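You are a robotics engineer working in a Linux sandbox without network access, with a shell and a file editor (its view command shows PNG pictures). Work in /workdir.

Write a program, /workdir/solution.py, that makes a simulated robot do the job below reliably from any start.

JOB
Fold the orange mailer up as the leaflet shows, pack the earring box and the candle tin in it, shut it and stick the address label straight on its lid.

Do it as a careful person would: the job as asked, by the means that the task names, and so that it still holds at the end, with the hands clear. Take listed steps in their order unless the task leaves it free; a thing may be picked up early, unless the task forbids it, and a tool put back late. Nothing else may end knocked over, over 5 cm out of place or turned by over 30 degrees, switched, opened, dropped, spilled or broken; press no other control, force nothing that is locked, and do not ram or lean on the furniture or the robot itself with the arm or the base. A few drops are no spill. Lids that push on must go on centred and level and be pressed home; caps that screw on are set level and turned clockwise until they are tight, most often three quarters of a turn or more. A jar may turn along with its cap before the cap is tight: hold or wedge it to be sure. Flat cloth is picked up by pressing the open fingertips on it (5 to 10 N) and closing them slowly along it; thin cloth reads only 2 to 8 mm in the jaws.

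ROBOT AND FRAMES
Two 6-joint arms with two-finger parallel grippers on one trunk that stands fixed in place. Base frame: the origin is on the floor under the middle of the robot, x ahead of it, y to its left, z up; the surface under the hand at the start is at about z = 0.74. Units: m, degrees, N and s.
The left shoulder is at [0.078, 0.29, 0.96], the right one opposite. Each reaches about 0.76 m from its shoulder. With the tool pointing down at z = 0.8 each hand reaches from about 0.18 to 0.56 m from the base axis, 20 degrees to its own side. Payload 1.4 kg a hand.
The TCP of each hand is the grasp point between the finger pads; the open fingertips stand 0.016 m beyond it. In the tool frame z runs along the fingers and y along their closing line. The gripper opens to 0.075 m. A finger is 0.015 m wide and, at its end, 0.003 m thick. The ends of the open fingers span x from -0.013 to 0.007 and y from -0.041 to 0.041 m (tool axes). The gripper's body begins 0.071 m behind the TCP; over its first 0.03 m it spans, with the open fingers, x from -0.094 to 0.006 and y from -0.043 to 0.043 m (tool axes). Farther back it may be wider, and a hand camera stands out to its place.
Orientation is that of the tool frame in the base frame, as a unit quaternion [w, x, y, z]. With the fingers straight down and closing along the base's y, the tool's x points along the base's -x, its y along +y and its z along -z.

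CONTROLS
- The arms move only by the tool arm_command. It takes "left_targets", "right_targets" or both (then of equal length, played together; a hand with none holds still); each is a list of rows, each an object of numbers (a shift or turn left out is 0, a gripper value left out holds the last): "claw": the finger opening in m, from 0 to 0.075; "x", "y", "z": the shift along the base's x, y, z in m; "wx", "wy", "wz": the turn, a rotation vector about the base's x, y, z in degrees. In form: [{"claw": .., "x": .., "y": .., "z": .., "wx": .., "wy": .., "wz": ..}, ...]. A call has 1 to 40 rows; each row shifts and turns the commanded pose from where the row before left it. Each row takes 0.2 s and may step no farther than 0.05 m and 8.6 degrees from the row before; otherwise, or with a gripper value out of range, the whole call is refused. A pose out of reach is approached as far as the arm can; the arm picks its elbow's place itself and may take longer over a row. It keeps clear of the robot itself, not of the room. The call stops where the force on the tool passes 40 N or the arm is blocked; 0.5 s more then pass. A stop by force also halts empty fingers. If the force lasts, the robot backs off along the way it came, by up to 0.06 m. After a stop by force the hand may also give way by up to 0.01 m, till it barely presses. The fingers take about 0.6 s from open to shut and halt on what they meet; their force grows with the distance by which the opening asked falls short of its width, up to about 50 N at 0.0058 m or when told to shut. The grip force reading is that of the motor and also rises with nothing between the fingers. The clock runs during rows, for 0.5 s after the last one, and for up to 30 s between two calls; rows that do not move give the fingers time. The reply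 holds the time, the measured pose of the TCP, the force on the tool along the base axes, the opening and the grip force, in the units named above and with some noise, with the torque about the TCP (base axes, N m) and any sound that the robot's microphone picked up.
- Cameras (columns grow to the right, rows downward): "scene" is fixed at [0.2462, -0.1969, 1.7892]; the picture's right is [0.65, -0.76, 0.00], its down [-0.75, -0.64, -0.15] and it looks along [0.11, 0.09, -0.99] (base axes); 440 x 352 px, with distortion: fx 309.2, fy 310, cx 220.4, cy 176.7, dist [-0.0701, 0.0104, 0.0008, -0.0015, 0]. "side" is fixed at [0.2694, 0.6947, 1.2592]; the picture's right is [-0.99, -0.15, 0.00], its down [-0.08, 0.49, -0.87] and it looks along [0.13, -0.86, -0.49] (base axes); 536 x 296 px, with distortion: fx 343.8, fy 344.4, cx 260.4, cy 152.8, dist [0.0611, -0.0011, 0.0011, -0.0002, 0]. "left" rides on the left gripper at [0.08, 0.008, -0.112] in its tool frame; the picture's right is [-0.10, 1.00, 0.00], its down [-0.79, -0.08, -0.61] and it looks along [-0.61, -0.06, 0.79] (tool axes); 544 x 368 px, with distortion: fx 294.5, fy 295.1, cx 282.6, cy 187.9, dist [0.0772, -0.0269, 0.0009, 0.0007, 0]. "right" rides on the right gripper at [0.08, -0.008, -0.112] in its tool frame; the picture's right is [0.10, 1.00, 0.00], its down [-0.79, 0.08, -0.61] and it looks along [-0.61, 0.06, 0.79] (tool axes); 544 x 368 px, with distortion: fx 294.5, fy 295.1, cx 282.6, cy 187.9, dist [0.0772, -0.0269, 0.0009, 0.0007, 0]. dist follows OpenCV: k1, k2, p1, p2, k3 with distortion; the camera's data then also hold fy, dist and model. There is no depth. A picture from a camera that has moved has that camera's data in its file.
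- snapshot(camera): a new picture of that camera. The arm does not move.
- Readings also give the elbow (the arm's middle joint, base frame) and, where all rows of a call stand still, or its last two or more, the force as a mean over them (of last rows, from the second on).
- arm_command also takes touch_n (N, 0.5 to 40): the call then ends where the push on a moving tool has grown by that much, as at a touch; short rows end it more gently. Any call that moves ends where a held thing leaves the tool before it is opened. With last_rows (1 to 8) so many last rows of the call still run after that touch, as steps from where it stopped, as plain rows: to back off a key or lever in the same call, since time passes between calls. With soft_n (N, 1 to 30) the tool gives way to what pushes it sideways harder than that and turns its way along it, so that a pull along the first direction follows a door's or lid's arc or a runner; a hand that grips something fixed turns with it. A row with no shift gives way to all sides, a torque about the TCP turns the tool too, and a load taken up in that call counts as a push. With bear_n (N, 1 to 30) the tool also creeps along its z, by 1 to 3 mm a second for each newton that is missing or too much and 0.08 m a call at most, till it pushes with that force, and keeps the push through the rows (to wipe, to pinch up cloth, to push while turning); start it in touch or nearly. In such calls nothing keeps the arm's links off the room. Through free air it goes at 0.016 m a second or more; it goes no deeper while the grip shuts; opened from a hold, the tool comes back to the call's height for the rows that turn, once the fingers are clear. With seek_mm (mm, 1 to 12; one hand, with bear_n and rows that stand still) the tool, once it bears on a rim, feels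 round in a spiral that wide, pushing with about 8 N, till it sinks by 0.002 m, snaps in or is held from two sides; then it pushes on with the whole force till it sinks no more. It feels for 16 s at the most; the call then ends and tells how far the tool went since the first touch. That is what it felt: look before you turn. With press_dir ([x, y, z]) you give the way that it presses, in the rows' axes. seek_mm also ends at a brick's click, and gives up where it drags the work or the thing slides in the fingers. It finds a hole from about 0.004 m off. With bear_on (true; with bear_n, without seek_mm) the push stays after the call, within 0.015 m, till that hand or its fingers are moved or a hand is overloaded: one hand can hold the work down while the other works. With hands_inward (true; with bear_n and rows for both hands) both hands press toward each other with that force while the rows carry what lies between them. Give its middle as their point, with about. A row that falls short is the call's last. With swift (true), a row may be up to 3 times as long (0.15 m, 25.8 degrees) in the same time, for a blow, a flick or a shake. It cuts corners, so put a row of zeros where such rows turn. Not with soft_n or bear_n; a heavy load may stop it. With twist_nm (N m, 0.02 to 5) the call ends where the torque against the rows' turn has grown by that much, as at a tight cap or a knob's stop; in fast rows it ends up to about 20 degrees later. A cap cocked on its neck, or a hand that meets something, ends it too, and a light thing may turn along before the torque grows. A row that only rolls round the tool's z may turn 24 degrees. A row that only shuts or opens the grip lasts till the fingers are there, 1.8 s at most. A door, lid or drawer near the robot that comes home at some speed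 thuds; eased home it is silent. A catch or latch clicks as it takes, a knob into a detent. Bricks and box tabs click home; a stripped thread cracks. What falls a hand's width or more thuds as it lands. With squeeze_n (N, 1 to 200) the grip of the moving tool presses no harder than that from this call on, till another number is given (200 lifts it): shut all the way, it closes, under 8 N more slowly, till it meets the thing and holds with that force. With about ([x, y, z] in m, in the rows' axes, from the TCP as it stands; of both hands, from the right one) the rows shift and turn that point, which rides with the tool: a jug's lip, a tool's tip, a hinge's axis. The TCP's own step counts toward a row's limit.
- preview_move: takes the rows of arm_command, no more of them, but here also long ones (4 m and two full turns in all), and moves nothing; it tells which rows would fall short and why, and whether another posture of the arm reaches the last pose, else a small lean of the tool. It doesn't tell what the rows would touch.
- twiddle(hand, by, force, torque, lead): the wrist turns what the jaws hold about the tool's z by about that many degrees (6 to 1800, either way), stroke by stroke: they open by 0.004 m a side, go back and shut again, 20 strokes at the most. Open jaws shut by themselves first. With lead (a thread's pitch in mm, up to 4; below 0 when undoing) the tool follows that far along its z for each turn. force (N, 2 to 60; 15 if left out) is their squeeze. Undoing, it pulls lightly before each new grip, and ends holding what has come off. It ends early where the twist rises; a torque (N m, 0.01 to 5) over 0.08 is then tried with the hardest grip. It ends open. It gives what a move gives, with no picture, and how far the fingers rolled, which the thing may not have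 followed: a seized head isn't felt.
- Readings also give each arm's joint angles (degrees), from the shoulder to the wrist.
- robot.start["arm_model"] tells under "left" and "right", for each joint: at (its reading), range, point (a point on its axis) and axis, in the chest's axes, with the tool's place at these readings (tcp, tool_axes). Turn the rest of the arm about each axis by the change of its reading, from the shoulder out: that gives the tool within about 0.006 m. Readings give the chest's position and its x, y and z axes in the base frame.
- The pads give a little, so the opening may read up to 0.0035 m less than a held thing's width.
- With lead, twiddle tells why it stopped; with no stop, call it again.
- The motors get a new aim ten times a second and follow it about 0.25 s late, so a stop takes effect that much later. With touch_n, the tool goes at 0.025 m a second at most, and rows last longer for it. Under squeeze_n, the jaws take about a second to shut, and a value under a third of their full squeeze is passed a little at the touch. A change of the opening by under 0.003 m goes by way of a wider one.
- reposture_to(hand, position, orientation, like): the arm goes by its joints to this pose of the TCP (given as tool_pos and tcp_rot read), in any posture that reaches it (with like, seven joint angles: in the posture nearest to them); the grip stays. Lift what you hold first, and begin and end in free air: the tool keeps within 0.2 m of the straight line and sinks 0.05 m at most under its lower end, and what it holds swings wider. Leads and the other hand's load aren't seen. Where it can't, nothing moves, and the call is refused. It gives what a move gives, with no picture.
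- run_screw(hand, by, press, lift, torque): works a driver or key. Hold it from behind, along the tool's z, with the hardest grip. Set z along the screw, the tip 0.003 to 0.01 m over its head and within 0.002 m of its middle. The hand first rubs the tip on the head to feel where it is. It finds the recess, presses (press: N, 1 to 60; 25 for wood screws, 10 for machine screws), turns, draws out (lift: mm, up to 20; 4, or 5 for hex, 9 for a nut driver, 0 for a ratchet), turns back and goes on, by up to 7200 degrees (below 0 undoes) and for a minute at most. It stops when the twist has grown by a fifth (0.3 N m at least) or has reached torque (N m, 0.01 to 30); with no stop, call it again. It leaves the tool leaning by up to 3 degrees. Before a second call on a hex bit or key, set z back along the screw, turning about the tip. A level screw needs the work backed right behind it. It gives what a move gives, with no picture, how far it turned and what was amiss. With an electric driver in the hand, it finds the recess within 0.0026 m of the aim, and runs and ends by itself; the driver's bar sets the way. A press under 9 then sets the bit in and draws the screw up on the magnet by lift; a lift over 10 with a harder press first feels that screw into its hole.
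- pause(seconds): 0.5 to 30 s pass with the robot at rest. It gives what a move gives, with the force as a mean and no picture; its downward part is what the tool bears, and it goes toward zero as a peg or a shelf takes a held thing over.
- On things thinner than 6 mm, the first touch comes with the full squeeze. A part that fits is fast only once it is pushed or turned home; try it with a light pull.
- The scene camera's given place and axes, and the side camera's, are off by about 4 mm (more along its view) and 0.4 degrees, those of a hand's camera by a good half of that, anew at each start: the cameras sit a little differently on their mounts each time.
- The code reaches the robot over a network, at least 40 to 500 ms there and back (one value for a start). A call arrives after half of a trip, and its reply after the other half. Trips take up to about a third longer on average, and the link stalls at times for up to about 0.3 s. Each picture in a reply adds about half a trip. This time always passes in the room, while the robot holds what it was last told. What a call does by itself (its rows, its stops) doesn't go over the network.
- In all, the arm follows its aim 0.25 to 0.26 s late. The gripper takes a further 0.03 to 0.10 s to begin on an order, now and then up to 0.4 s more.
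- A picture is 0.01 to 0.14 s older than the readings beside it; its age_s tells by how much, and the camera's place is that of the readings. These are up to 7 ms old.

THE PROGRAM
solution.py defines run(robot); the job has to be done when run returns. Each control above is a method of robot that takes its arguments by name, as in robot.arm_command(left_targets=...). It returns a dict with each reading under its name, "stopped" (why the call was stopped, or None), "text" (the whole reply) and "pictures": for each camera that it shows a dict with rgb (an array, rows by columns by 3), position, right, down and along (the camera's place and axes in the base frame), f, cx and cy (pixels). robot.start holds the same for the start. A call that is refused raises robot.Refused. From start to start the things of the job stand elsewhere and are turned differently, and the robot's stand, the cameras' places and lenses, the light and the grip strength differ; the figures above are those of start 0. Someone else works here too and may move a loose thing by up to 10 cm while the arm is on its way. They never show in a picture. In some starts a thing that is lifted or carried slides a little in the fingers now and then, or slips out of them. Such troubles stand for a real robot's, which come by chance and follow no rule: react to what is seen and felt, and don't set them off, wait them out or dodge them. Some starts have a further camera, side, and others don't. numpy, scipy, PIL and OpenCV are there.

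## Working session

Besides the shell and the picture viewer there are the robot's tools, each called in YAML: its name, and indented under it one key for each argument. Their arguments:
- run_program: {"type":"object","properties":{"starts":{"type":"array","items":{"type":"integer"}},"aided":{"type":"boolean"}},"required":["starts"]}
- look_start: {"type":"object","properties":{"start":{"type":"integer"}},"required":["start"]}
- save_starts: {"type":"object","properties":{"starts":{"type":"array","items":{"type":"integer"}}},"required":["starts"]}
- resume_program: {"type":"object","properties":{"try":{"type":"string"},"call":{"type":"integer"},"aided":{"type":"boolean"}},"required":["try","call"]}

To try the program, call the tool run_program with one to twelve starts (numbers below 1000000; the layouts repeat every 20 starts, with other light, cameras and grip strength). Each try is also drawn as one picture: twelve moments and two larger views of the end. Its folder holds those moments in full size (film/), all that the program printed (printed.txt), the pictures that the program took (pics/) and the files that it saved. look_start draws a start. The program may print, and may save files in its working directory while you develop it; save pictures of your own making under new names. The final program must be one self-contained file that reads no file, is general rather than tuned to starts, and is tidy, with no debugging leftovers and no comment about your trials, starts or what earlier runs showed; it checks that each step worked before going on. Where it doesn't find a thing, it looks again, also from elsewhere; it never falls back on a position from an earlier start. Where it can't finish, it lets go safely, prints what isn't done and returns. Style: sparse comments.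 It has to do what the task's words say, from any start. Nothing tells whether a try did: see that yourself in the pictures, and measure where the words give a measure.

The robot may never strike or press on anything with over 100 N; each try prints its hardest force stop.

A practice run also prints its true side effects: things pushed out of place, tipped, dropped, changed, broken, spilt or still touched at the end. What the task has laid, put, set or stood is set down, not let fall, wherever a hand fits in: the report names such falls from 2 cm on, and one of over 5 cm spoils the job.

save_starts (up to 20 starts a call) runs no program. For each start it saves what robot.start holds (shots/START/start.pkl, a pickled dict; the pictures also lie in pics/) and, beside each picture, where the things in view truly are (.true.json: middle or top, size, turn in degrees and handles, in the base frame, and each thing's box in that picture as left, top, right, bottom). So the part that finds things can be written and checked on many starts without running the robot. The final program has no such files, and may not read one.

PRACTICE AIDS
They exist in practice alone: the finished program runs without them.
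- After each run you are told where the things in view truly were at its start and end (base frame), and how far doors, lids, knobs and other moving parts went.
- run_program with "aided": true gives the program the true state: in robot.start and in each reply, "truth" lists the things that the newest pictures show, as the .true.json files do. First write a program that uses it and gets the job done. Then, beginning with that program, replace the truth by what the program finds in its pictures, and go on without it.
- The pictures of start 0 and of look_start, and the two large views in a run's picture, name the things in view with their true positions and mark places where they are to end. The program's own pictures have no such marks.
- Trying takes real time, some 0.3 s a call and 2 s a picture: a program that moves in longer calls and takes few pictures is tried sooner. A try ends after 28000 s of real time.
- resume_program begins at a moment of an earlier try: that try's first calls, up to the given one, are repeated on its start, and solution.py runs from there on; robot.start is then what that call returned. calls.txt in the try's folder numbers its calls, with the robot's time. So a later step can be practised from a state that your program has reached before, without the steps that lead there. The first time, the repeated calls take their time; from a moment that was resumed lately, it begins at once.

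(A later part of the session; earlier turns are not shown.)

```bash
cd /workdir; cat src/task.py
```

```text
from plan import *

# ---------------------------------------------------------------- the job

SIDEWAYS, FACING = ((1, 0), (-1, 180)), -90
LABEL_X = 12
ASIDE = Way((215, -5, 52), tilt(0, 0, 40), 2, 1)


def flat(dip, camera, skew):
    """Jaws in a plane that dips toward +y, the camera to the left (+1) or right, the fingers skewed within the plane."""
    x = np.array([-camera, 0, 0.0])
    return rx(-dip) @ rz(skew) @ np.c_[x, np.cross(EYE[1], x), EYE[1]]


class Job(Planner):

    # ------------------------------------------------ back and front walls

    def press_down(self, pin, force):
        self.do(other=[pin.but(speed=30), pin.but(force=force, speed=60)])

    def lift_base(self):
        """Tips the base up about the back crease while the other hand holds the back wall down."""
        def arc(angle, radius, roll, claw, along=0, across=0, speed=150):
            y, z = polar(radius, angle)
            force = polar(along, -angle) + polar(across * min(1, angle / 15), 90 - angle)
            return Way((30, 51.5 - y, z), tilt(-90, 0, roll), claw, -1, (0, *force), speed)

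        pin, edge = Way((-20, 98, 3), tilt(-90, 0, -48), 2), arc(0, 172, 6, 72)
        under = arc(2, 178, 33, 62)
        lying = self.state['back'] < 5
        self.go(edge.by(z=50) if lying else under.by(z=70), pin.by(z=45))
        self.confirm()
        self.do([edge.by(z=9) if lying else under.by(z=20)], [pin.by(z=10)], settle=True)
        self.confirm()
        self.press_down(pin, (0, -4, -27))
        if lying:
            # the fingertip carries the edge up by friction, far enough to leave a gap under it
            self.do([edge.but(speed=30), edge.but(force=(0, 0, -3), speed=30), edge.by(y=13, force=(0, 0, -3), speed=40),
                     edge.by(y=13, force=(0, 4, -3), speed=60)])
            self.do([arc(0.5, 159, 6, 72, 5, 2.5, 40)] + [arc(a, 159, 6 - a / 6, 72, 12, 2.5, 60) for a in (2, 5, 10, 15, 20, 28, 36)])
            self.do([arc(33, 159, 3, 72), arc(28, 188, 6, 72), arc(11, 188, 33, 62)])
        self.do([under.but(speed=100), arc(4, 138, 33, 62, 4, 2, 60)])
        self.do([arc(a, 139, 33, 48, np.interp(a, (15, 60), (3, 0)), 2.7, 100) for a in range(15, 110, 13)],
                [pin.but(force=(0, -2, -18))])
        self.expect(back=106)
        self.do([arc(a, 139, 33, 48) for a in (90, 75, 60, 44)] + [arc(44, 139, 33, 48).back(65)])
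        self.do(other=[pin.but(speed=100), pin.by(y=40, z=55)])
        self.expect(back=50)

    def crease_back(self):
        """Bends the back crease as far as it goes and keeps it there, so that it stays nearly square."""
        def arc(angle, push=0, speed=150):
            y, z = polar(135, angle)
            return Way((20, 51.5 - y, z + 5), tilt(-90, 0, 40), 2, 0, (0, *polar(push, 90 - angle)), speed)

        pin, start = Way((0, 245, 3), tilt(-90, 0, -25), 2), self.state['back']
        self.go(arc(start - 16).back(70), pin.by(z=45))
        self.confirm()
        self.do([arc(start - 16)], [pin.by(z=10)])
        self.confirm()
        self.press_down(pin, (0, 0, -15))
        self.do([arc(a, 2) for a in np.linspace(start, 142, 6)] + [arc(150, 2.5, 80)])
        self.wait(30)
        self.do([arc(a, 0, 200) for a in np.linspace(140, 64, 6)] + [arc(64).back(70)])
        self.do(other=[pin.but(speed=100), pin.by(y=15, z=60)])
        self.expect(back=82)

    def fold_front(self):
        """Pinches the raised front wall and rolls it over while laying the base back on the table."""
        def grip(tip, bend, claw=0, depth=16, force=(0, 0), speed=70):
            R, t = fold({'front': bend}, *tipped(tip))['front']
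            return Way(R @ (32, -51.5 - depth, 1.5) + t, R @ rz(-18) @ tilt(-90, 0, 90), claw, 0, (0, *force), speed)

        start = self.state['back'] * self.state['on_back'], self.state['front']
        self.go(grip(*start, 40, 85))
        self.confirm()
        self.do([grip(*start, 40, speed=80)], settle=True)
        self.do([grip(*start)], hold=3)
        self.pinched(self.roles()[0], 'front wall')
        self.expect(on_back=False, back=66, front=60)
        self.do([grip(a, b, force=polar(3.6 * (a < 60), -90 - a) + polar(4 * (20 < a < 60), -a))
                 for a, b in ((70, 2), (55, 7), (35, 33), (15, 73)) if a < start[0]] + [grip(0, 106, force=(0, -6.6))])
        self.wait(5)
        self.do([grip(0, 70, force=(0, -1), speed=100)])
        self.do([grip(0, 70, 50)], hold=3)
        self.do([grip(0, 70, 50, 95, speed=120)])

    # ------------------------------------------------ ears and side walls

    def hold_front(self, pitch=24):
        hold = self.take_front(-44, pitch)
        self.do(other=[hold.but(force=(0, 0, -14))])
        self.confirm(self.roles()[0])
        return hold

    def fold_ears(self):
        """Pushes one side's two ears well past square, so that they spring back to it."""
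        def back(e, push=0):
            x, y = polar(35, -e) + polar(7, 90 - e)
            R = lean(*[np.interp(e, (-15, 45, 90, 125, 155), v)
                       for v in ((0, -20, -40, -55, -60), (42, 42, 35, 30, 25), (0, -15, -20, -25, -30))])
            return Way((80 + x, 51.5 + y, 14), R, 2, 0, (*polar(push, -90 - e), 0), 80)

        def front(e, push=0):
            x, y = polar(35, e) + polar(7, e - 90)
            return Way((80 + x, -51.5 + y, 14), lean(-60, 30, np.interp(e, (0, 90, 155), (-15, -5, 0))), 2, 0,
                       (*polar(push, 90 + e), 0), 80)

        hold, sweep = self.hold_front(), (10, 45, 70, 90, 110, 125, 140, 155)
        self.go(back(-15).but(tip=(152, 80, 34)))
        self.do([back(-15).but(tip=(135, 74, 16), speed=100), back(-15)], settle=True)
        self.do([back(e, 3.2) for e in sweep])
        self.wait(3)
        self.do([back(120), back(80), back(55), back(55).but(tip=(140, 0, 37), speed=150)]
                + [front(-15).but(tip=tip, speed=150) for tip in ((155, -75, 37), (125, -75, 16))] + [front(-15)])
        self.do([front(e, 3.2) for e in sweep])
        self.wait(3)
        self.do([front(120), front(80), front(55), front(55).but(tip=(145, -15, 37), speed=150), front(55).but(tip=(160, -15, 70), speed=150)])
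        self.expect(back_ear_=88, front_ear_=90, back=min(self.state['back'], 66))
        self.leave_front(hold)

    def inner_way(self, wall, curl, force, claw, pitch=50, roll=15, y=34, speed=60):
        """A fingertip pushing on the side flap's inner wall."""
        R, t = fold({'outer+': wall, 'top+': curl / 2, 'inner+': curl / 2})['inner+']
        return Way(R @ (188, y, -1.5) + t + (0, 0, 2), tilt(0, pitch, roll), claw, 1, force * R[:, 2], speed)

    def bend_side(self, hold):
        """Raises the front of the mailer to get a finger under the side flap, and gives the flap a first bend."""
        def chord(angle, length, along, across):
            (x, z), (fx, fz) = polar(length, angle), polar(-along, angle) + polar(across, angle + 90)
            return Way((83.2 + x, -30, z - 10), tilt(0, 0, 24), 2, 1, (fx, 0, fz), 50)

        edge, push = Way((216, -30, 5), tilt(0, 0, 24), 2, 1, speed=60), self.inner_way
        self.go(edge.by(z=28))
        self.do([edge.by(z=9), edge], [hold.but(speed=100), hold.by(z=27)])
        self.do([edge.by(x=-12, z=-1, force=(-3, 0, 0), speed=50)])
        self.do([chord(10, 120, 4, 1), chord(14, 119, 4.5, 1.5)], [hold, hold.but(force=(0, 0, -14))])
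        self.do([chord(25, 118, 4, 2), chord(38, 117, 3, 2.4), push(50, 20, 2.5, 2, 15, 22, -20), push(70, 20, 2.5, 2, 30, 15, -5)])
        self.do([push(50, 10, 0, 2, 15, 22, -5, 150), push(25, 0, 0, 2, 0, 30, -5, 150), ASIDE])
        self.expect(outer_=38, top_=3, inner_=3)

    def right_back(self):
        """Pushes the back wall upright, or else its ear would prop the side wall's top."""
        lid = ASIDE.but(finger=0)
        self.do([lid.but(tip=tip) for tip in ((205, 90, 82), (160, 125, 92))]
                + [lid.but(tip=tip, speed=100) for tip in ((108, 118, 92), (108, 75, 102))]
                + [lid.but(tip=(108, 56, 102), force=(0, -1, 0), speed=60)])
        self.wait(2)
        self.do([lid.but(tip=(108, 80, 102), speed=60), lid.but(tip=(165, 85, 97)), lid.but(tip=(215, 70, 72)), ASIDE])
        self.expect(back=81)

    def roll_side(self):
        """Rolls a side flap over the ears and presses its tab into the slot."""
        def prop(wall, force, pitch, roll, speed=60):
            x, z = polar(42, wall) + polar(2, wall - 90)
            fx, fz = polar(force, wall + 90)
            return Way((83.2 + x, 34, z), tilt(0, pitch, roll), 66, -1, (fx, 0, fz), speed)

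        def astride(x, z, roll, claw, force=0, speed=50):
            return Way((x, 37, z), tilt(0, 52, roll), claw, 0, (0, 0, -force), speed)

        hold, push = self.hold_front(), self.inner_way
        if self.angle('outer_') < 15 and self.angle('top_') + self.angle('inner_') < 50:
            self.bend_side(hold)
        else:
            self.go(ASIDE)
        if self.state['back'] < 86:
            self.right_back()
        self.look(self.roles()[0], loose=('outer_', 'top_', 'inner_'))
        if self.angle('outer_') < 15:
            raise Trouble('the side flap has not come up')
        if self.angle('top_') + self.angle('inner_') > 50:
            self.do([prop(35, 0, 30, 48, 150).by(x=50), prop(35, 0, 30, 48), prop(60, 2, 36, 44), prop(90, 3.5, 45, 36)])
        else:
            self.do([push(25, 0, 0, 2, 35, 30, speed=150), push(50, 10, 1, 2, 42, 22, speed=100), push(70, 20, 2.5, 20),
                     push(80, 22, 3, 40), push(90, 26, 3.5, 56), push(90, 65, 4, 56), push(90, 95, 4, 56)])
        self.text = ''
        self.do([push(90, 115, 3, 56), astride(43, 32, 10, 50).but(finger=1, force=(0, 0, -3))])
        self.do([astride(62, 31, 6, 38, 1.5), astride(68, 30, 4, 27), astride(77, 27, 1, 15)])
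        # the gripper's body presses the wall's top while the jaws bring the tab over its slot
        press = partial(astride, 79, 14, 0, speed=40)
        self.do([press(15, 7)], contact=HEEL)
        for claw in (9, 8.4, 7.8, 7):
            self.do([press(claw, 7)], hold=2, contact=HEEL)
            self.do([press(claw, 22)], hold=2, contact=HEEL, firm=True)
            self.do([press(13, 22)], hold=2, contact=HEEL, firm=True)
            if self.clicked():
                break
        self.do([press(13).by(z=3), press(32).by(z=3)], hold=1, contact=HEEL)
        self.do([Way((80, -20, 85), tilt(0, 35), 32, speed=120)])
        self.expect(outer_=90, top_=88, inner_=92, back=87)
        self.leave_front(hold)
        self.clicked()

    def clicked(self):
        """Whether the side wall's tab has been heard to go home."""
        if self.tape is None and 'click' in self.text:
            self.locked.add(self.s)
        return self.tape is not None or self.s in self.locked

    def seat_side(self):
        """Presses a rolled wall's top, which drives its tab home."""
        top = Way((78, -8, 60), lean(-52, -3, -22), 2)
        self.park(self.roles()[1])
        self.go(top.by(z=40))
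        self.confirm()
        self.do([top.by(z=10, speed=80)], settle=True)
        self.text = ''
        self.do([top.but(speed=25), top.but(force=(0, 0, -22), speed=40)], hold=2)
        self.do([top.by(z=2, speed=80), top.by(6, -10, 40)])
        self.clicked()
        self.expect(top_=90, inner_=90)

    # ------------------------------------------------ goods

    def lowering(self, x):
        """The left or right hand's way down into the mailer."""
        return Way((x, 1, 7), tilt(0, 27), 56)

    def reach_in(self):
        for x in (-30, 30):
            self.do([self.lowering(x).by(y=-20, z=90), self.lowering(x)])

    def inside(self, pose):
        R, t = place(pose_of(self.state))
        local = (place(pose)[1] - t) @ R
        return local[0] if within(local, 130, 80) else None

    def pack(self, name):
        for _ in range(5):
            try:
                if self.grips_on(name, (25,))[0][0] < 2:
                    self.set_aside(name, np.zeros((0, 3)))
                hand = self.grips_on(name, (25,))[0][1]
                self.arrange([self.reach_in], [(-SIDE[hand], FACING)])
                grip = next(option[1:] for option in self.grips_on(name, (25,)) if option[1] == hand)
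                down = self.lowering(-np.copysign(30, sum(self.packed.values()) - 1)).moved(*place(pose_of(self.state)))
                over = down.but(claw=0).by(*rz(self.state['yaw']) @ (0, -14, 80))
                self.pick(name, *grip)
                self.fly({hand: over}, 12)
                self.play_ways({hand: [down.by(z=60, claw=0, speed=100)]})
                self.put(name, hand, down)
                self.inspect()
                self.seek(name, [self.view(hand)])
            except Trouble as trouble:
                self.recover(trouble)
                self.inspect()
                self.seek(name)
            x = self.inside(self.things[name])
            if x is not None:
                self.packed[name] = x
                del self.things[name]
                return
        raise Trouble(f'the {name} could not be packed')

    # ------------------------------------------------ lid

    def fold_flap(self):
        """One hand holds the lid upright through its flat wing, the other cranks the tuck flap over."""
        def crank(e, push=0):
            R = lean(*[np.interp(e, (-20, 45, 90, 125, 155), v)
                       for v in ((-70, -70, -70, -60, -60), (60, 55, 45, 45, 45), (5, 0, -5, -25, -38))])
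            return Way((25, *(polar(43, 90 + e) + polar(5, e) + (53, 162))), R, 2, 0, (0, *polar(push, 180 + e)), 70)

        (hand, holder), hold = self.roles(), Way((-42, 53, 120), tilt(90, -50), 0, speed=60)
        lid = hold.but(tip=(-42, 51.5 + 122 / np.tan(np.radians(self.state['back'] + self.state['lid'] / 2)), 120), claw=40)
        self.go(other=lid.back(105))
        self.confirm()
        self.do(other=[lid.back(30, speed=120), lid], settle=True)
        self.grips[holder] = pose_of(self.state)
        self.do(other=[lid.but(claw=0)], hold=3)
        self.pinched(holder, 'lid')
        self.do(other=[hold])
        self.expect(back=89, lid=0)
        self.confirm(hand)
        self.go(crank(-20).but(tip=(110, 85, 240)))
        self.do([crank(-16)], settle=True)
        push = 8.5
        for e in (0, 12, 30, 48, 66, 84, 102, 120, 136):
            way = crank(e, push)
            self.do([way], [hold.but(force=way.force * [0, -1, 0], speed=70)])
            if e and self.tape is None:
                # the crease's resistance is read from how far the fingertip lags
                arm, unit = self.arms[hand], self.placed(hand, crank(e, 1))
                missing = (unit.tip - arm.tip()) @ unit.force / arm.softness(arm.aim, unit.force)
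                push = np.clip(push + 0.7 * (missing + 0.2 * (push + missing)), 6, 12)
        self.wait(15)
        self.do([crank(125), crank(100), crank(70), crank(70).but(tip=(120, 0, 200), speed=150)], [hold])
        self.expect(flap=79)
        self.do(other=[hold.but(claw=30)], hold=2)
        self.do(other=[hold.back(105, claw=30, speed=120)])
        self.grips = {}

    def fold_wing(self):
        """Pushes a lid wing round with the finger's flank on its outer edge."""
        def crank(e, push=0):
            way, radius = np.clip(e + 18, 0, 62), np.interp(e, (44, 80), (28, 40))
            off = 7.5 + (49 - radius) * np.tan(np.radians(np.clip(way - e, 0, 18))) - np.interp(e, (62, 120), (0, 4))
            x, y = polar(radius, -e) + polar(off, 90 - e)
            y += hinge - push / 5 * np.interp(e, (0, 45, 90, 135), (10, 8, 0, -6))
            return Way((72 + x, y, np.interp(e, (44, 80), (105, 108))), lean(-way, *polar(55, -way)), 2, 0,
                       (*polar(push, -90 - e), 0), 80)

        hold = self.hold_front(36)
        hinge = 51.5 + 115 / np.tan(np.radians(self.state['back'] + self.state['lid'] / 2))
        self.go(crank(-22).but(tip=(140, hinge + 35, 125)))
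        self.do([crank(-22)], settle=True)
        self.do([crank(e, np.interp(e, (60, 110), (4.8, 3.8))) for e in (0, 20, 35, 50, 65, 80, 95, 110, 125, 140, 150, 160)])
        self.wait(10)
        self.do([crank(130), crank(100), crank(70), crank(70).but(tip=(135, -25, 130), speed=150)])
        self.expect(wing_=102)
        self.leave_front(hold)

    def shut_lid(self):
        """Swings the lid down with its corner in the V of the open fingers, which keeps the flap bent in."""
        def vee(angle, reach, claw, force=(0, 0), roll=0, speed=60):
            y, z = hinge + polar(100 - reach, 90 + angle) + polar(1.5, angle)
            return Way((15, y, z), rx(roll) @ tilt(90, 30), claw, -1, (0, *force), speed)

        hinge, start = (51.5, 1.5) + polar(57.8, self.state['back']), self.state['back'] + self.state['lid'] - 90
        corner = vee(start, 10, 26)
        self.park(self.roles()[1])
        self.go(corner.by(15, 8, 35))
        self.confirm()
        self.do([corner.by(y=5, z=14, speed=80)], settle=True)
        self.confirm()
        self.do([corner.by(y=2, force=(0, 0, -2), speed=40), vee(start, 16, 26, (0, -5))])
        swing = ((0, 20, (-3, -9), 0), (12, 26, (-2, -9), 0), (25, 26, (-1, -7), 0), (40, 26, (0, -5), 10),
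                 (52, 26, (0, -4), 22), (60, 26, (0, -3.7), 30), (68, 26, (0, -3.5), 36))
        self.do([vee(a, reach, 26, force, roll) for a, reach, force, roll in swing if a >= min(start, 68)])
        self.expect(lid=180 - self.state['back'], flap=90, **{'wing+': 90, 'wing-': 90})
        self.do([vee(70, 26, 50, (0, -4), 25)], hold=1)
        self.do([vee(80, 26, 56, (0, -5), 5), vee(88, 26, 56, (0, -6), -10), vee(91, 26, 56, (0, -10), -15)])
        self.wait(10)
        # the outer finger squares the front wall, which the flap has pushed out on its way in
        self.do([vee(91, 26, claw, (0, -9), -15) for claw in (50, 44, 38, 34, 30)], hold=3)
        self.do([vee(91, 26, claw, (0, -5), -15) for claw in (36, 42, 48)]
                + [vee(88, 26, 48, roll=-15), vee(88, 26, 48, roll=-15).but(tip=(15, -25, 120))])

    # ------------------------------------------------ label

    def label_grips(self):
        """The tool's axes that can take the label off the printer, the flattest first."""
        arm, options = self.arms['right'], []
        for grip in product((40, 48, 56), (-1, 1), range(-32, 33, 8)):
            ways = [Way(tip, flat(*grip), 22).moved(*place(self.things[LABEL])) for tip in ((0, -24, 76), (0, -70, 110))]
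            joints, rooms = zip(*[arm.inverse(w.p, w.R, False) for w in ways])
            bodies = [arm.body(q, 22) for q in joints]
            margin = min(2 * min(rooms), *[min(gap(b, TRUNK_BOXES), self.room.gaps(b[0][22:], b[1][22:]).min()) + 6 for b in bodies])
            options.append((min(margin, 18) - 0.6 * abs(grip[0] - 48) - grip[1] - 0.2 * abs(grip[2]), grip))
        return [grip for _, grip in sorted(options, reverse=True)]

    def take_label(self, jaws):
        R, t = place(self.things[LABEL])
        self.watch((200, 270), right=(t + (0, 0, LABEL_HEIGHT), (0.15, 0, -1)))
        self.seek(LABEL, [self.view('right')])
        grip = Way((0, -24, 76), flat(*jaws), 22, speed=40)
        there = lambda *ways: {'right': [way.moved(*place(self.things[LABEL])) for way in ways]}
        self.fly({'right': there(grip.by(y=-42, z=34))['right'][0]})
        self.play_ways(there(grip.by(y=-26, speed=80)), settle=True)
        self.play_ways(there(grip), settle=True)
        self.play_ways(there(grip.but(claw=0)), hold=4)
        self.play_ways(there(*[grip.by(0, y, z, claw=0, speed=speed) for y, z, speed in ((-19, 5, 30), (-44, 25, 30), (-46, 60, 60))]))
        self.arms['right'].load = dict(ahead=50, radius=40, width=0)

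    def lay_label(self, jaws):
        """Touches the label's far end to the lid and lays the rest down from there."""
        def arc(angle, radius=63, claw=0, speed=30):
            return Way((LABEL_X, *(polar(radius, 180 - angle) + (40, 60))), flat(*jaws), claw, speed=speed)

        thumb, dip = Way((LABEL_X - 5, 27, 60), tilt(-100, 38), 2), jaws[0]
        self.go(arc(dip).by(z=30), thumb.by(-85, 0, 55))
        self.confirm()
        self.do([arc(dip).by(z=12, speed=60)], settle=True)
        self.confirm()
        self.do([arc(dip - 2, speed=20)] + [arc(a, 62 + (a < 20)) for a in np.linspace(dip - 12, 6, 4)])
        self.do(other=[thumb.by(z=15, speed=80), thumb.but(speed=30), thumb.but(force=(0, 0, -6), speed=40)], hold=2)
        self.arms['right'].load = None
        self.do([arc(6, claw=12)], hold=3)
        self.do([arc(6, claw=12, speed=speed).by(*shift) for shift, speed in (((0, -20, -1), 20), ((0, -47, 6), 40), ((40, -57, 55), 100))])
        dabs = [thumb.but(tip=(LABEL_X + x, y, 60)) for x, y in ((0, 0), (0, -28), (-18, -28), (18, -28), (18, 28), (-18, 28))]
        self.do(other=[thumb.by(z=10, speed=80)] + [way for dab in dabs for way in (
            dab.by(z=8, speed=100), dab.but(force=(0, 0, -6), speed=50), dab.by(z=8, speed=80))] + [thumb.by(-45, -15, 50)])

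    def stick_label(self):
        grip = self.label_grips()[0]
        self.arrange([partial(self.lay_label, grip)], [(1, FACING)])
        self.take_label(grip)
        self.view('right')
        for _ in range(4):
            try:
                return self.lay_label(grip), self.check_label()
            except Moved as trouble:
                print(trouble)
                self.inspect()
        raise Trouble('the mailer does not stay in its place')

    def check_label(self):
        self.inspect()
        R, t = place(pose_of(self.state))
        expected = np.r_[(R @ (LABEL_X, 4, 0) + t)[:2], self.state['yaw']]
        pose, drop = max((hug(view, -view.orange / 0.15, block(56, 76, 60), expected) for view in map(self.view, HANDS)),
                         key=lambda found: found[1])
        skew = wrap(pose[2] - expected[2])
        print('label', ((place(pose)[1] - t) @ R).round(), skew, drop)
        if drop < 0.45 or abs(skew) > 6:
            raise Trouble('the label is not seen lying straight on the lid')

    # ------------------------------------------------ order of work

    def attempt(self, stage, plans, done, then=(), tries=3):
        """Carries out a stage until the pictures show that it has worked."""
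        while tries > 0:
            before, tries = self.state, tries - 1
            try:
                self.arrange([stage, *then], plans)
                before = self.state
                stage()
            except Trouble as trouble:
                self.recover(trouble)
                reached, self.state, tries = self.state, before, tries + 0.6 * isinstance(trouble, Moved)
                self.state = reached if isinstance(trouble, Moved) else posed(self.rehearse(self.s, stage)[1], pose_of(reached))
            self.inspect(before)
            if done():
                return
        raise Trouble('the mailer has not taken the fold')

    def raise_back(self):
        self.attempt(self.lift_base, SIDEWAYS, lambda: self.state['back'] > 35, (self.crease_back, self.fold_front), 6)

    def set_back(self):
        self.attempt(self.crease_back, SIDEWAYS, lambda: self.state['back'] > 75)

    def raise_front(self):
        self.attempt(self.fold_front, SIDEWAYS, lambda: self.state['front'] > 42 and not self.state['on_back'])

    def turn_ears(self, s):
        self.attempt(self.fold_ears, [(s, FACING)], lambda: min(self.angle('back_ear_'), self.angle('front_ear_')) > 62)

    def raise_side(self, s):
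        self.attempt(self.roll_side, [(s, FACING)], lambda: s in self.locked or self.angle('outer_') > 80)

    def lock_side(self, s):
        self.attempt(self.seat_side, [(s, FACING)], lambda: s in self.locked)

    def bend_flap(self):
        self.attempt(self.fold_flap, [(1, FACING), (-1, FACING)], lambda: self.state['flap'] > 62)

    def bend_wing(self, s):
        self.attempt(self.fold_wing, [(s, FACING)], lambda: self.angle('wing_') > 85)

    def close(self):
        def then():
            side, self.s = self.s, 1
            self.lay_label(self.label_grips()[0])
            self.s = side

        self.attempt(self.shut_lid, [(-1, FACING), (1, FACING)], lambda: self.state['back'] + self.state['lid'] > 165, [then])

    def chores(self):
        sides = (('right', 1), ('left', -1))
        return [('finding the things', self.survey), ('raising the back wall', self.raise_back),
                ('creasing the back wall', self.set_back), ('the front wall', self.raise_front),
                *[(f'the {name} ears', partial(self.turn_ears, s)) for name, s in sides],
                *[(f'the {name} side wall', partial(self.raise_side, s)) for name, s in sides],
                *[(f'locking the {name} side wall', partial(self.lock_side, s)) for name, s in sides],
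                *[(f'packing the {name}', partial(self.pack, name)) for name in GOODS],
                ('the tuck flap', self.bend_flap), *[(f'the {name} lid wing', partial(self.bend_wing, s)) for name, s in sides],
                ('shutting the lid', self.close), ('the address label', self.stick_label),
                ('clearing the hands', partial(self.park, *HANDS))]


def run(robot):
    job = Job(robot)
    chores = job.chores()
    try:
        while chores:
            chores[0][1]()
            del chores[0]
        print('Done.')
    except Trouble as trouble:
        job.recover(trouble)
        print('Not done:', ', '.join(name for name, _ in chores))
```

```bash
cd /workdir; cat src/plan.py
```

```text
from hands import *

# ---------------------------------------------------------------- making room for a step

AMPLE, ENOUGH = 30, 14
POSES = np.array(list(product(range(300, 541, 20), range(-220, 221, 20), range(-40, 41, 10))), float)
DETOURS = np.array(list(product(range(-120, 121, 15), range(-120, 121, 15), [0])), float)
PINS = [(x, y, 3) for x, y in [(0, 235), (0, 150), (0, 60)] + symmetric([(60, -85), (170, 0), (85, 0), (60, 80), (85, 165)])]
LINKS = 11
SLIM = np.r_[np.tile([0, 4, 8, 8, 8, 8, 8, 14, 14, 14, 14], 2), [9] * 12, [3] * 8, 16, 4, 4, 2, [-3] * 8]


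class Planner(Hands):
    """Rehearses a step without moving, finds where the mailer has to stand for it, and takes it there."""

    def rehearse(self, s, *stages):
        """The moments of these stages in the mailer's frame (waypoints, edges, panels), and the state they leave."""
        kept = self.state, self.s, self.grips
        self.state, self.s, self.grips, moments = posed(self.state, (0, 0, 0)), s, {}, []
        for stage in stages:
            self.tape, ways = [{'card': shape(self.state)}], {}
            stage()
            for entry in self.tape:
                if 'card' in entry:
                    panels = stack(panel_boxes(entry['card']))
                    moments.append(({}, rim_of(entry['card'])[0][::5], panels))
                else:
                    ways = {**ways, **entry}
                    moments.append((ways, None, panels))
        outcome, self.tape = posed(self.state, pose_of(kept[0])), None
        self.state, self.s, self.grips = kept
        return moments, outcome

    def margins(self, moment, R, t):
        """How far the moment stays from each limit with the mailer in this place."""
        ways, rim, panels = moment
        if not ways:
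            points = rim @ R.T + t
            yield min(self.room.gaps(points).min(), points[:, 0].min() - 140, t[0] - self.room.front - 20)
        bodies = []
        for hand, way in ways.items():
            arm = self.arms[hand]
            q, room = arm.inverse(R @ way.p + t, R @ way.R, False)
            yield 2 * room
            pushed = q + arm.give(q, R @ way.force) if way.force.any() else q
            if pushed is not q:
                yield 2 * min((pushed - LIMITS[:, 0]).min(), (LIMITS[:, 1] - pushed).min())
            if way.force[2] < -2:
                yield 2 * ((R @ way.tip + t)[0] - self.room.front)
            centres, radii = arm.body(q, way.claw)
            links = centres[-LINKS:], radii[-LINKS:]
            yield min(self.room.gaps(centres, radii).min(), gap((centres, radii), TRUNK_BOXES), (links[0][:, 2] - links[1]).min()) + 6
            yield gap(((links[0] - t) @ R, links[1]), panels) + 16
            bodies.append((centres, radii) if pushed is q or len(ways) < 2 else arm.body(pushed, way.claw))
        if len(bodies) == 2:
            yield apart(*[(centres, radii - SLIM) for centres, radii in bodies]) + 8

    def leeway(self, moments, pose, floor=-np.inf):
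        """The least margin of all moments; the search ends once it is down to the floor."""
        R, t, least = *place(pose), AMPLE
        for k, moment in enumerate(moments):
            for margin in self.margins(moment, R, t):
                least = min(least, margin)
                if least <= floor:
                    moments.insert(0, moments.pop(k))
                    return least
        return least

    def best_pose(self, moments, yaw):
        here, poses = pose_of(self.state), POSES + [0, 0, yaw]
        costs = (0.015 * norm(poses[:, :2] - here[:2]) + 0.03 * np.abs(wrap(poses[:, 2] - here[2]))
                 + 0.05 * norm(POSES[:, :2] - (400, 20)) + 0.12 * np.abs(POSES[:, 2]))
        best = -60, here
        for k in np.argsort(costs):
            if AMPLE - costs[k] > best[0]:
                score = self.leeway(moments, poses[k], best[0] + costs[k]) - costs[k]
                best = (score, poses[k]) if score > best[0] + 1e-6 else best
        return best

    def arrange(self, stages, plans):
        """Picks one of the plans (side, usual yaw) and clears the way for the stages."""
        tapes = [self.rehearse(s, *stages)[0] for s, _ in plans]
        choice, target = None, None
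        for stroke in range(7):
            here = pose_of(self.state)
            now = [self.leeway(moments, here) for moments in tapes]
            if max(now) >= ENOUGH or stroke == 6 or not self.handles(here):
                break
            if choice is None:
                found = [self.best_pose(moments, yaw) for moments, (_, yaw) in zip(tapes, plans)]
                choice = np.argmax([score for score, _ in found])
                target = found[choice][1]
            if max(now) >= 0.7 * self.leeway(tapes[choice], target) - 1 - stroke:
                break
            path = self.glide(target)
            self.make_room([(tapes[choice], target)] + [(self.rehearse(1, self.expect)[0], pose) for pose in path])
            self.shove(path)
        if max(now) < -4:
            raise Trouble('the mailer cannot be brought within reach')
        self.make_room([(tapes[np.argmax(now)], here)])
        self.s = plans[np.argmax(now)][0]

    def glide(self, target):
        """A smooth chain of poses to the target that keeps the mailer off the things around it."""
        here, rim = pose_of(self.state), rim_of(shape(posed(self.state, (0, 0, 0))))[0][::7]
        change = np.r_[target[:2] - here[:2], wrap(target[2] - here[2])]
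        count = int(max(norm(change[:2]) / 25, abs(change[2]) / 8)) + 1
        costs, paths = np.zeros(1), here[None, None]
        for k in range(1, count + 1):
            poses = here + change * k / count + (DETOURS if k < count else np.zeros((1, 3)))
            points = rim @ rz(poses[0, 2]).T + poses[:, None] * [1, 1, 0]
            gaps = np.min([self.room.gaps(points.reshape(-1, 3)).reshape(len(poses), -1).min(1),
                           points[..., 0].min(1) - 130, poses[:, 0] - self.room.front - 30], 0)
            total = costs[:, None] + norm(paths[:, -1, None, :2] - poses[:, :2]) ** 2 + 30 * np.maximum(25 - gaps, 0) ** 2
            costs, paths = total.min(0), np.concatenate([paths[total.argmin(0)], poses[:, None]], 1)
        return paths[0]

    # ------------------------------------------------ moving the mailer

    def take_front(self, x=-44, pitch=24):
        """The other hand pinches the front wall. Returns its waypoint."""
        hand, slope = self.roles()[1], 1 / np.tan(np.radians(self.state['front']))
        hold = Way((x, -52, 30 if self.packed else 19), tilt(90 * np.sign(x), pitch), 0, speed=60)
        self.go(other=hold.back(68, claw=46).by(y=-36 * slope))
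        self.confirm()
        self.do(other=[hold.by(y=-33 * slope, z=14, claw=46, speed=100), hold.by(y=-30 * slope, claw=46)], settle=True)
        self.grips[hand] = pose_of(self.state)
        self.do(other=[hold], hold=3)
        self.pinched(hand, 'front wall')
        self.expect(front=89)
        return hold

    def leave_front(self, hold):
        self.do(other=[hold, hold.by(y=-5, claw=38)], hold=2)
        self.do(other=[hold.back(72, claw=38, speed=120).by(y=-8)])
        self.grips = {}
        self.expect(front=88 if max(self.state['top+'], self.state['top-']) > 60 else 68)

    def take_flat(self, right, left):
        """Both hands press a closed fingertip on the blank."""
        self.go(right.by(z=50), left.by(z=50))
        self.confirm()
        self.do([right.by(z=12)], [left.by(z=12)])
        self.confirm()
        self.do(*[[pin.but(speed=30), pin.but(force=(0, 0, -5), speed=40)] for pin in (right, left)])

    def handles(self, pose):
        """The ways to get hold of the mailer: side, merit and the stage that does it."""
        if self.state['lid'] > 40:
            return []
        if not self.state['on_back']:
            return [(s, 0, partial(self.take_front, x, pitch)) for s in (1, -1) for x in (-44, 44) for pitch in (8, 24, 36)]

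        def pin(hand, spot):
            reach = (place(pose)[0] @ spot + place(pose)[1] - SHOULDER * [1, SIDE[hand], 1])[:2]
            return Way(spot, tilt(heading(reach) - 90 - pose[2], np.clip(0.17 * (norm(reach) - 360), 10, 40)), 2)

        pins = [spot for spot in PINS if self.state['back'] < 12 or spot[1] > 140]
        return [(1, min(norm(np.subtract(a, b)), 260) / 20, partial(self.take_flat, pin('right', a), pin('left', b)))
                for a in pins for b in pins if norm(np.subtract(a, b)) > (160 if len(pins) > 5 else 100)]

    def shove(self, path):
        """Moves the mailer as far along the path as one hold allows."""
        best = 1, -np.inf, None
        for s, merit, take in self.handles(path[len(path) // 2]):
            moments = self.rehearse(s, take)[0]
            holding = [m for m in moments if m[0]][-1:]
            least, count = self.leeway([m for m in moments if m[0]], path[0], 2), 1
            while least > 2 and count < len(path) and (margin := self.leeway(holding, path[count], 2)) > 2:
                least, count = min(least, margin), count + 1
            if (count, merit + least) > best[:2] and count > 1:
                best = count, merit + least, (s, take, holding[0][0])
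        if not best[2]:
            raise Trouble('the mailer cannot be got hold of')
        self.s, take, ways = best[2]
        if len(ways) < 2:
            self.park(self.roles()[0])
        hold, path = take(), path[:best[0]]
        paths = {hand: [way.moved(*place(pose)).but(speed=70) for pose in path] for hand, way in ways.items()}
        for hand, row in paths.items():
            for a, b in zip(row, row[1:]):
                b.force = ways[hand].force - 0.5 * ways[hand].force[2] * (b.tip - a.tip) / max(norm(b.tip - a.tip), 5)
        self.play_ways({hand: row[1:] for hand, row in paths.items()})
        self.state = posed(self.state, path[-1])
        if hold:
            self.grips = {self.roles()[1]: path[-1]}
            self.leave_front(hold)
        else:
            self.play_ways({hand: [row[-1].but(speed=40), row[-1].by(z=50, speed=150)] for hand, row in paths.items()})
        self.inspect()

    # ------------------------------------------------ moving the goods

    def swept(self, uses):
        """Places (x, y, radius) that the card and the hands pass low over the table."""
        places = []
        for moments, pose in uses:
            R, t = place(pose)
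            for ways, rim, _ in moments:
                bodies = [self.arms[h].body(self.arms[h].inverse(R @ w.p + t, R @ w.R, False)[0], w.claw) for h, w in ways.items()]
                for centres, radii in bodies or [(rim @ R.T + t, np.zeros(len(rim)))]:
                    places.append(np.c_[centres[:, :2], radii][centres[:, 2] - radii < 35])
        return np.vstack(places)

    def make_room(self, uses):
        """Sets aside those goods that lie where the mailer or the hands will pass."""
        places = self.swept(uses)
        for name in GOODS:
            if name in self.things and (norm(places[:, :2] - self.things[name][:2]) - places[:, 2]).min() < 48:
                self.set_aside(name, places)

    def ease(self, hand, way, name):
        """The margin of a grip on one of the goods and of the approach to it."""
        arm, clear, least = self.arms[hand], self.clearance(name), AMPLE
        for w in (way, way.by(z=38), way.back(80)):
            q, room = arm.inverse(w.p, w.R, False)
            least = min(least, 2 * room, clear(arm.body(q, w.claw)) + 6 if room > 1 else -99)
        return least

    def grips_on(self, name, pitches, lengthwise=False):
        """The grips on one of the goods, the easiest first: margin, hand, waypoint and the width between the fingers."""
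        x, y, yaw = self.things[name]
        across = [(yaw - 90, 40), (yaw + 90, 40)] + [(yaw, 56), (yaw + 180, 56)] * lengthwise
        options = []
        for hand, pitch, (az, width) in product(HANDS, pitches, product(range(-180, 180, 15), [47]) if name == TIN else across):
            way = Way((x, y, 4), tilt(az, pitch), min(width + 25, 75))
            twist = abs(wrap(az + 90 - heading(way.tip - SHOULDER * [1, SIDE[hand], 1])))
            effort = 0.04 * twist + 0.1 * abs(pitch - 20) + 6 * (hand == 'right') + 4 * (width > 50)
            options.append((self.ease(hand, way, name) - effort, hand, way, width))
        return sorted(options, key=lambda option: -option[0])

    def pick(self, name, hand, way, width):
        """Takes hold of one of the goods, after a last look from just above it."""
        arm, known = self.arms[hand], self.things[name]
        self.fly({hand: way.back(80)})
        self.wait(0.5)
        found = find(self.view(hand), name, norm(GRID[..., :2] - known[:2]) < 25)
        spin = wrap(2 * (found[0][2] - known[2])) / 2 if found and name == BOX else 0
        if not found or found[1] < 0.8 or norm(found[0][:2] - known[:2]) > 20 or abs(spin) > 15:
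            raise Moved(f'the {name} is not where it was')
        way = way.but(tip=(*found[0][:2], 4), R=rz(spin) @ way.R)
        self.play_ways({hand: [way.back(28, speed=120)]}, settle=True)
        self.play_ways({hand: [way.but(speed=45)]})
        self.play_ways({hand: [way.but(claw=0)]}, hold=5, squeeze_n=20)
        if abs(arm.opening + 1 - width) > 5:
            raise Trouble(f'the {name} is not between the fingers')
        arm.load = dict(ahead=8, radius=30, width=arm.opening)
        del self.things[name]
        self.play_ways({hand: [way.by(z=38, claw=0, speed=100)]})

    def put(self, name, hand, way):
        """Sets down what the hand carries at this waypoint."""
        arm = self.arms[hand]
        self.play_ways({hand: [way.by(z=20, claw=0, speed=120)]}, settle=True)
        if arm.dropped():
            raise Trouble(f'the {name} has slipped out')
        self.play_ways({hand: [way.but(claw=0, force=(0, 0, -2), speed=35)]})
        way, arm.load = way.but(claw=arm.opening + 9), None
        self.play_ways({hand: [way]}, hold=3)
        self.play_ways({hand: [way.by(z=25, speed=80), way.back(40, speed=120).by(z=55)]}, squeeze_n=200)

    def spot_for(self, name, hand, way, width, places):
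        """A waypoint at which the hand can leave one of the goods clear of these places and easy to take again."""
        taken = np.vstack([places, self.swept([(self.rehearse(1, self.expect)[0], pose_of(self.state))])]
                          + [(*self.things[n][:2], 45) for n in GOODS if n != name and n in self.things])
        cells = GRID[::6, ::6][cv2.erode(self.room.bare.astype(np.uint8), disc(15))[::6, ::6] > 0]
        cells = cells[(cells[:, 0] > self.room.front + 45) & (norm(cells[:, :2] - SHOULDER[:2] * [1, SIDE[hand]]) < 620)]
        gaps = (norm(cells[:, None, :2] - taken[:, :2]) - taken[:, 2]).min(1)
        for cell in cells[np.argsort(norm(cells - [430, 400, 0]) - 6 * np.minimum(gaps, 85) + 1e4 * (gaps < 52))[:(gaps >= 52).sum()]]:
            az = heading(cell - SHOULDER * [1, SIDE[hand], 1]) - 90
            lengthwise = 45 * (width > 50)
            there = way.but(tip=cell + [0, 0, 4], R=rz(az + lengthwise - heading(way.R[:, 1]) + 180) @ way.R)
            if min(self.ease(hand, w, name) for w in (there, there.but(R=tilt(az - lengthwise, 25)))) > 12:
                return there, np.r_[cell[:2], az - lengthwise + 90]
        return None

    def set_aside(self, name, places):
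        for _ in range(4):
            try:
                for margin, hand, way, width in self.grips_on(name, (10, 22, 34, 46), True)[:8]:
                    if margin > -15 and (spot := self.spot_for(name, hand, way, width, places)):
                        break
                else:
                    return
                self.pick(name, hand, way, width)
                self.fly({hand: spot[0].by(z=38, claw=0)}, 12)
                self.put(name, hand, spot[0])
                self.things[name] = spot[1]
                return
            except Trouble as trouble:
                self.recover(trouble)
                self.seek(name)
        raise Trouble(f'the {name} could not be set aside')
```

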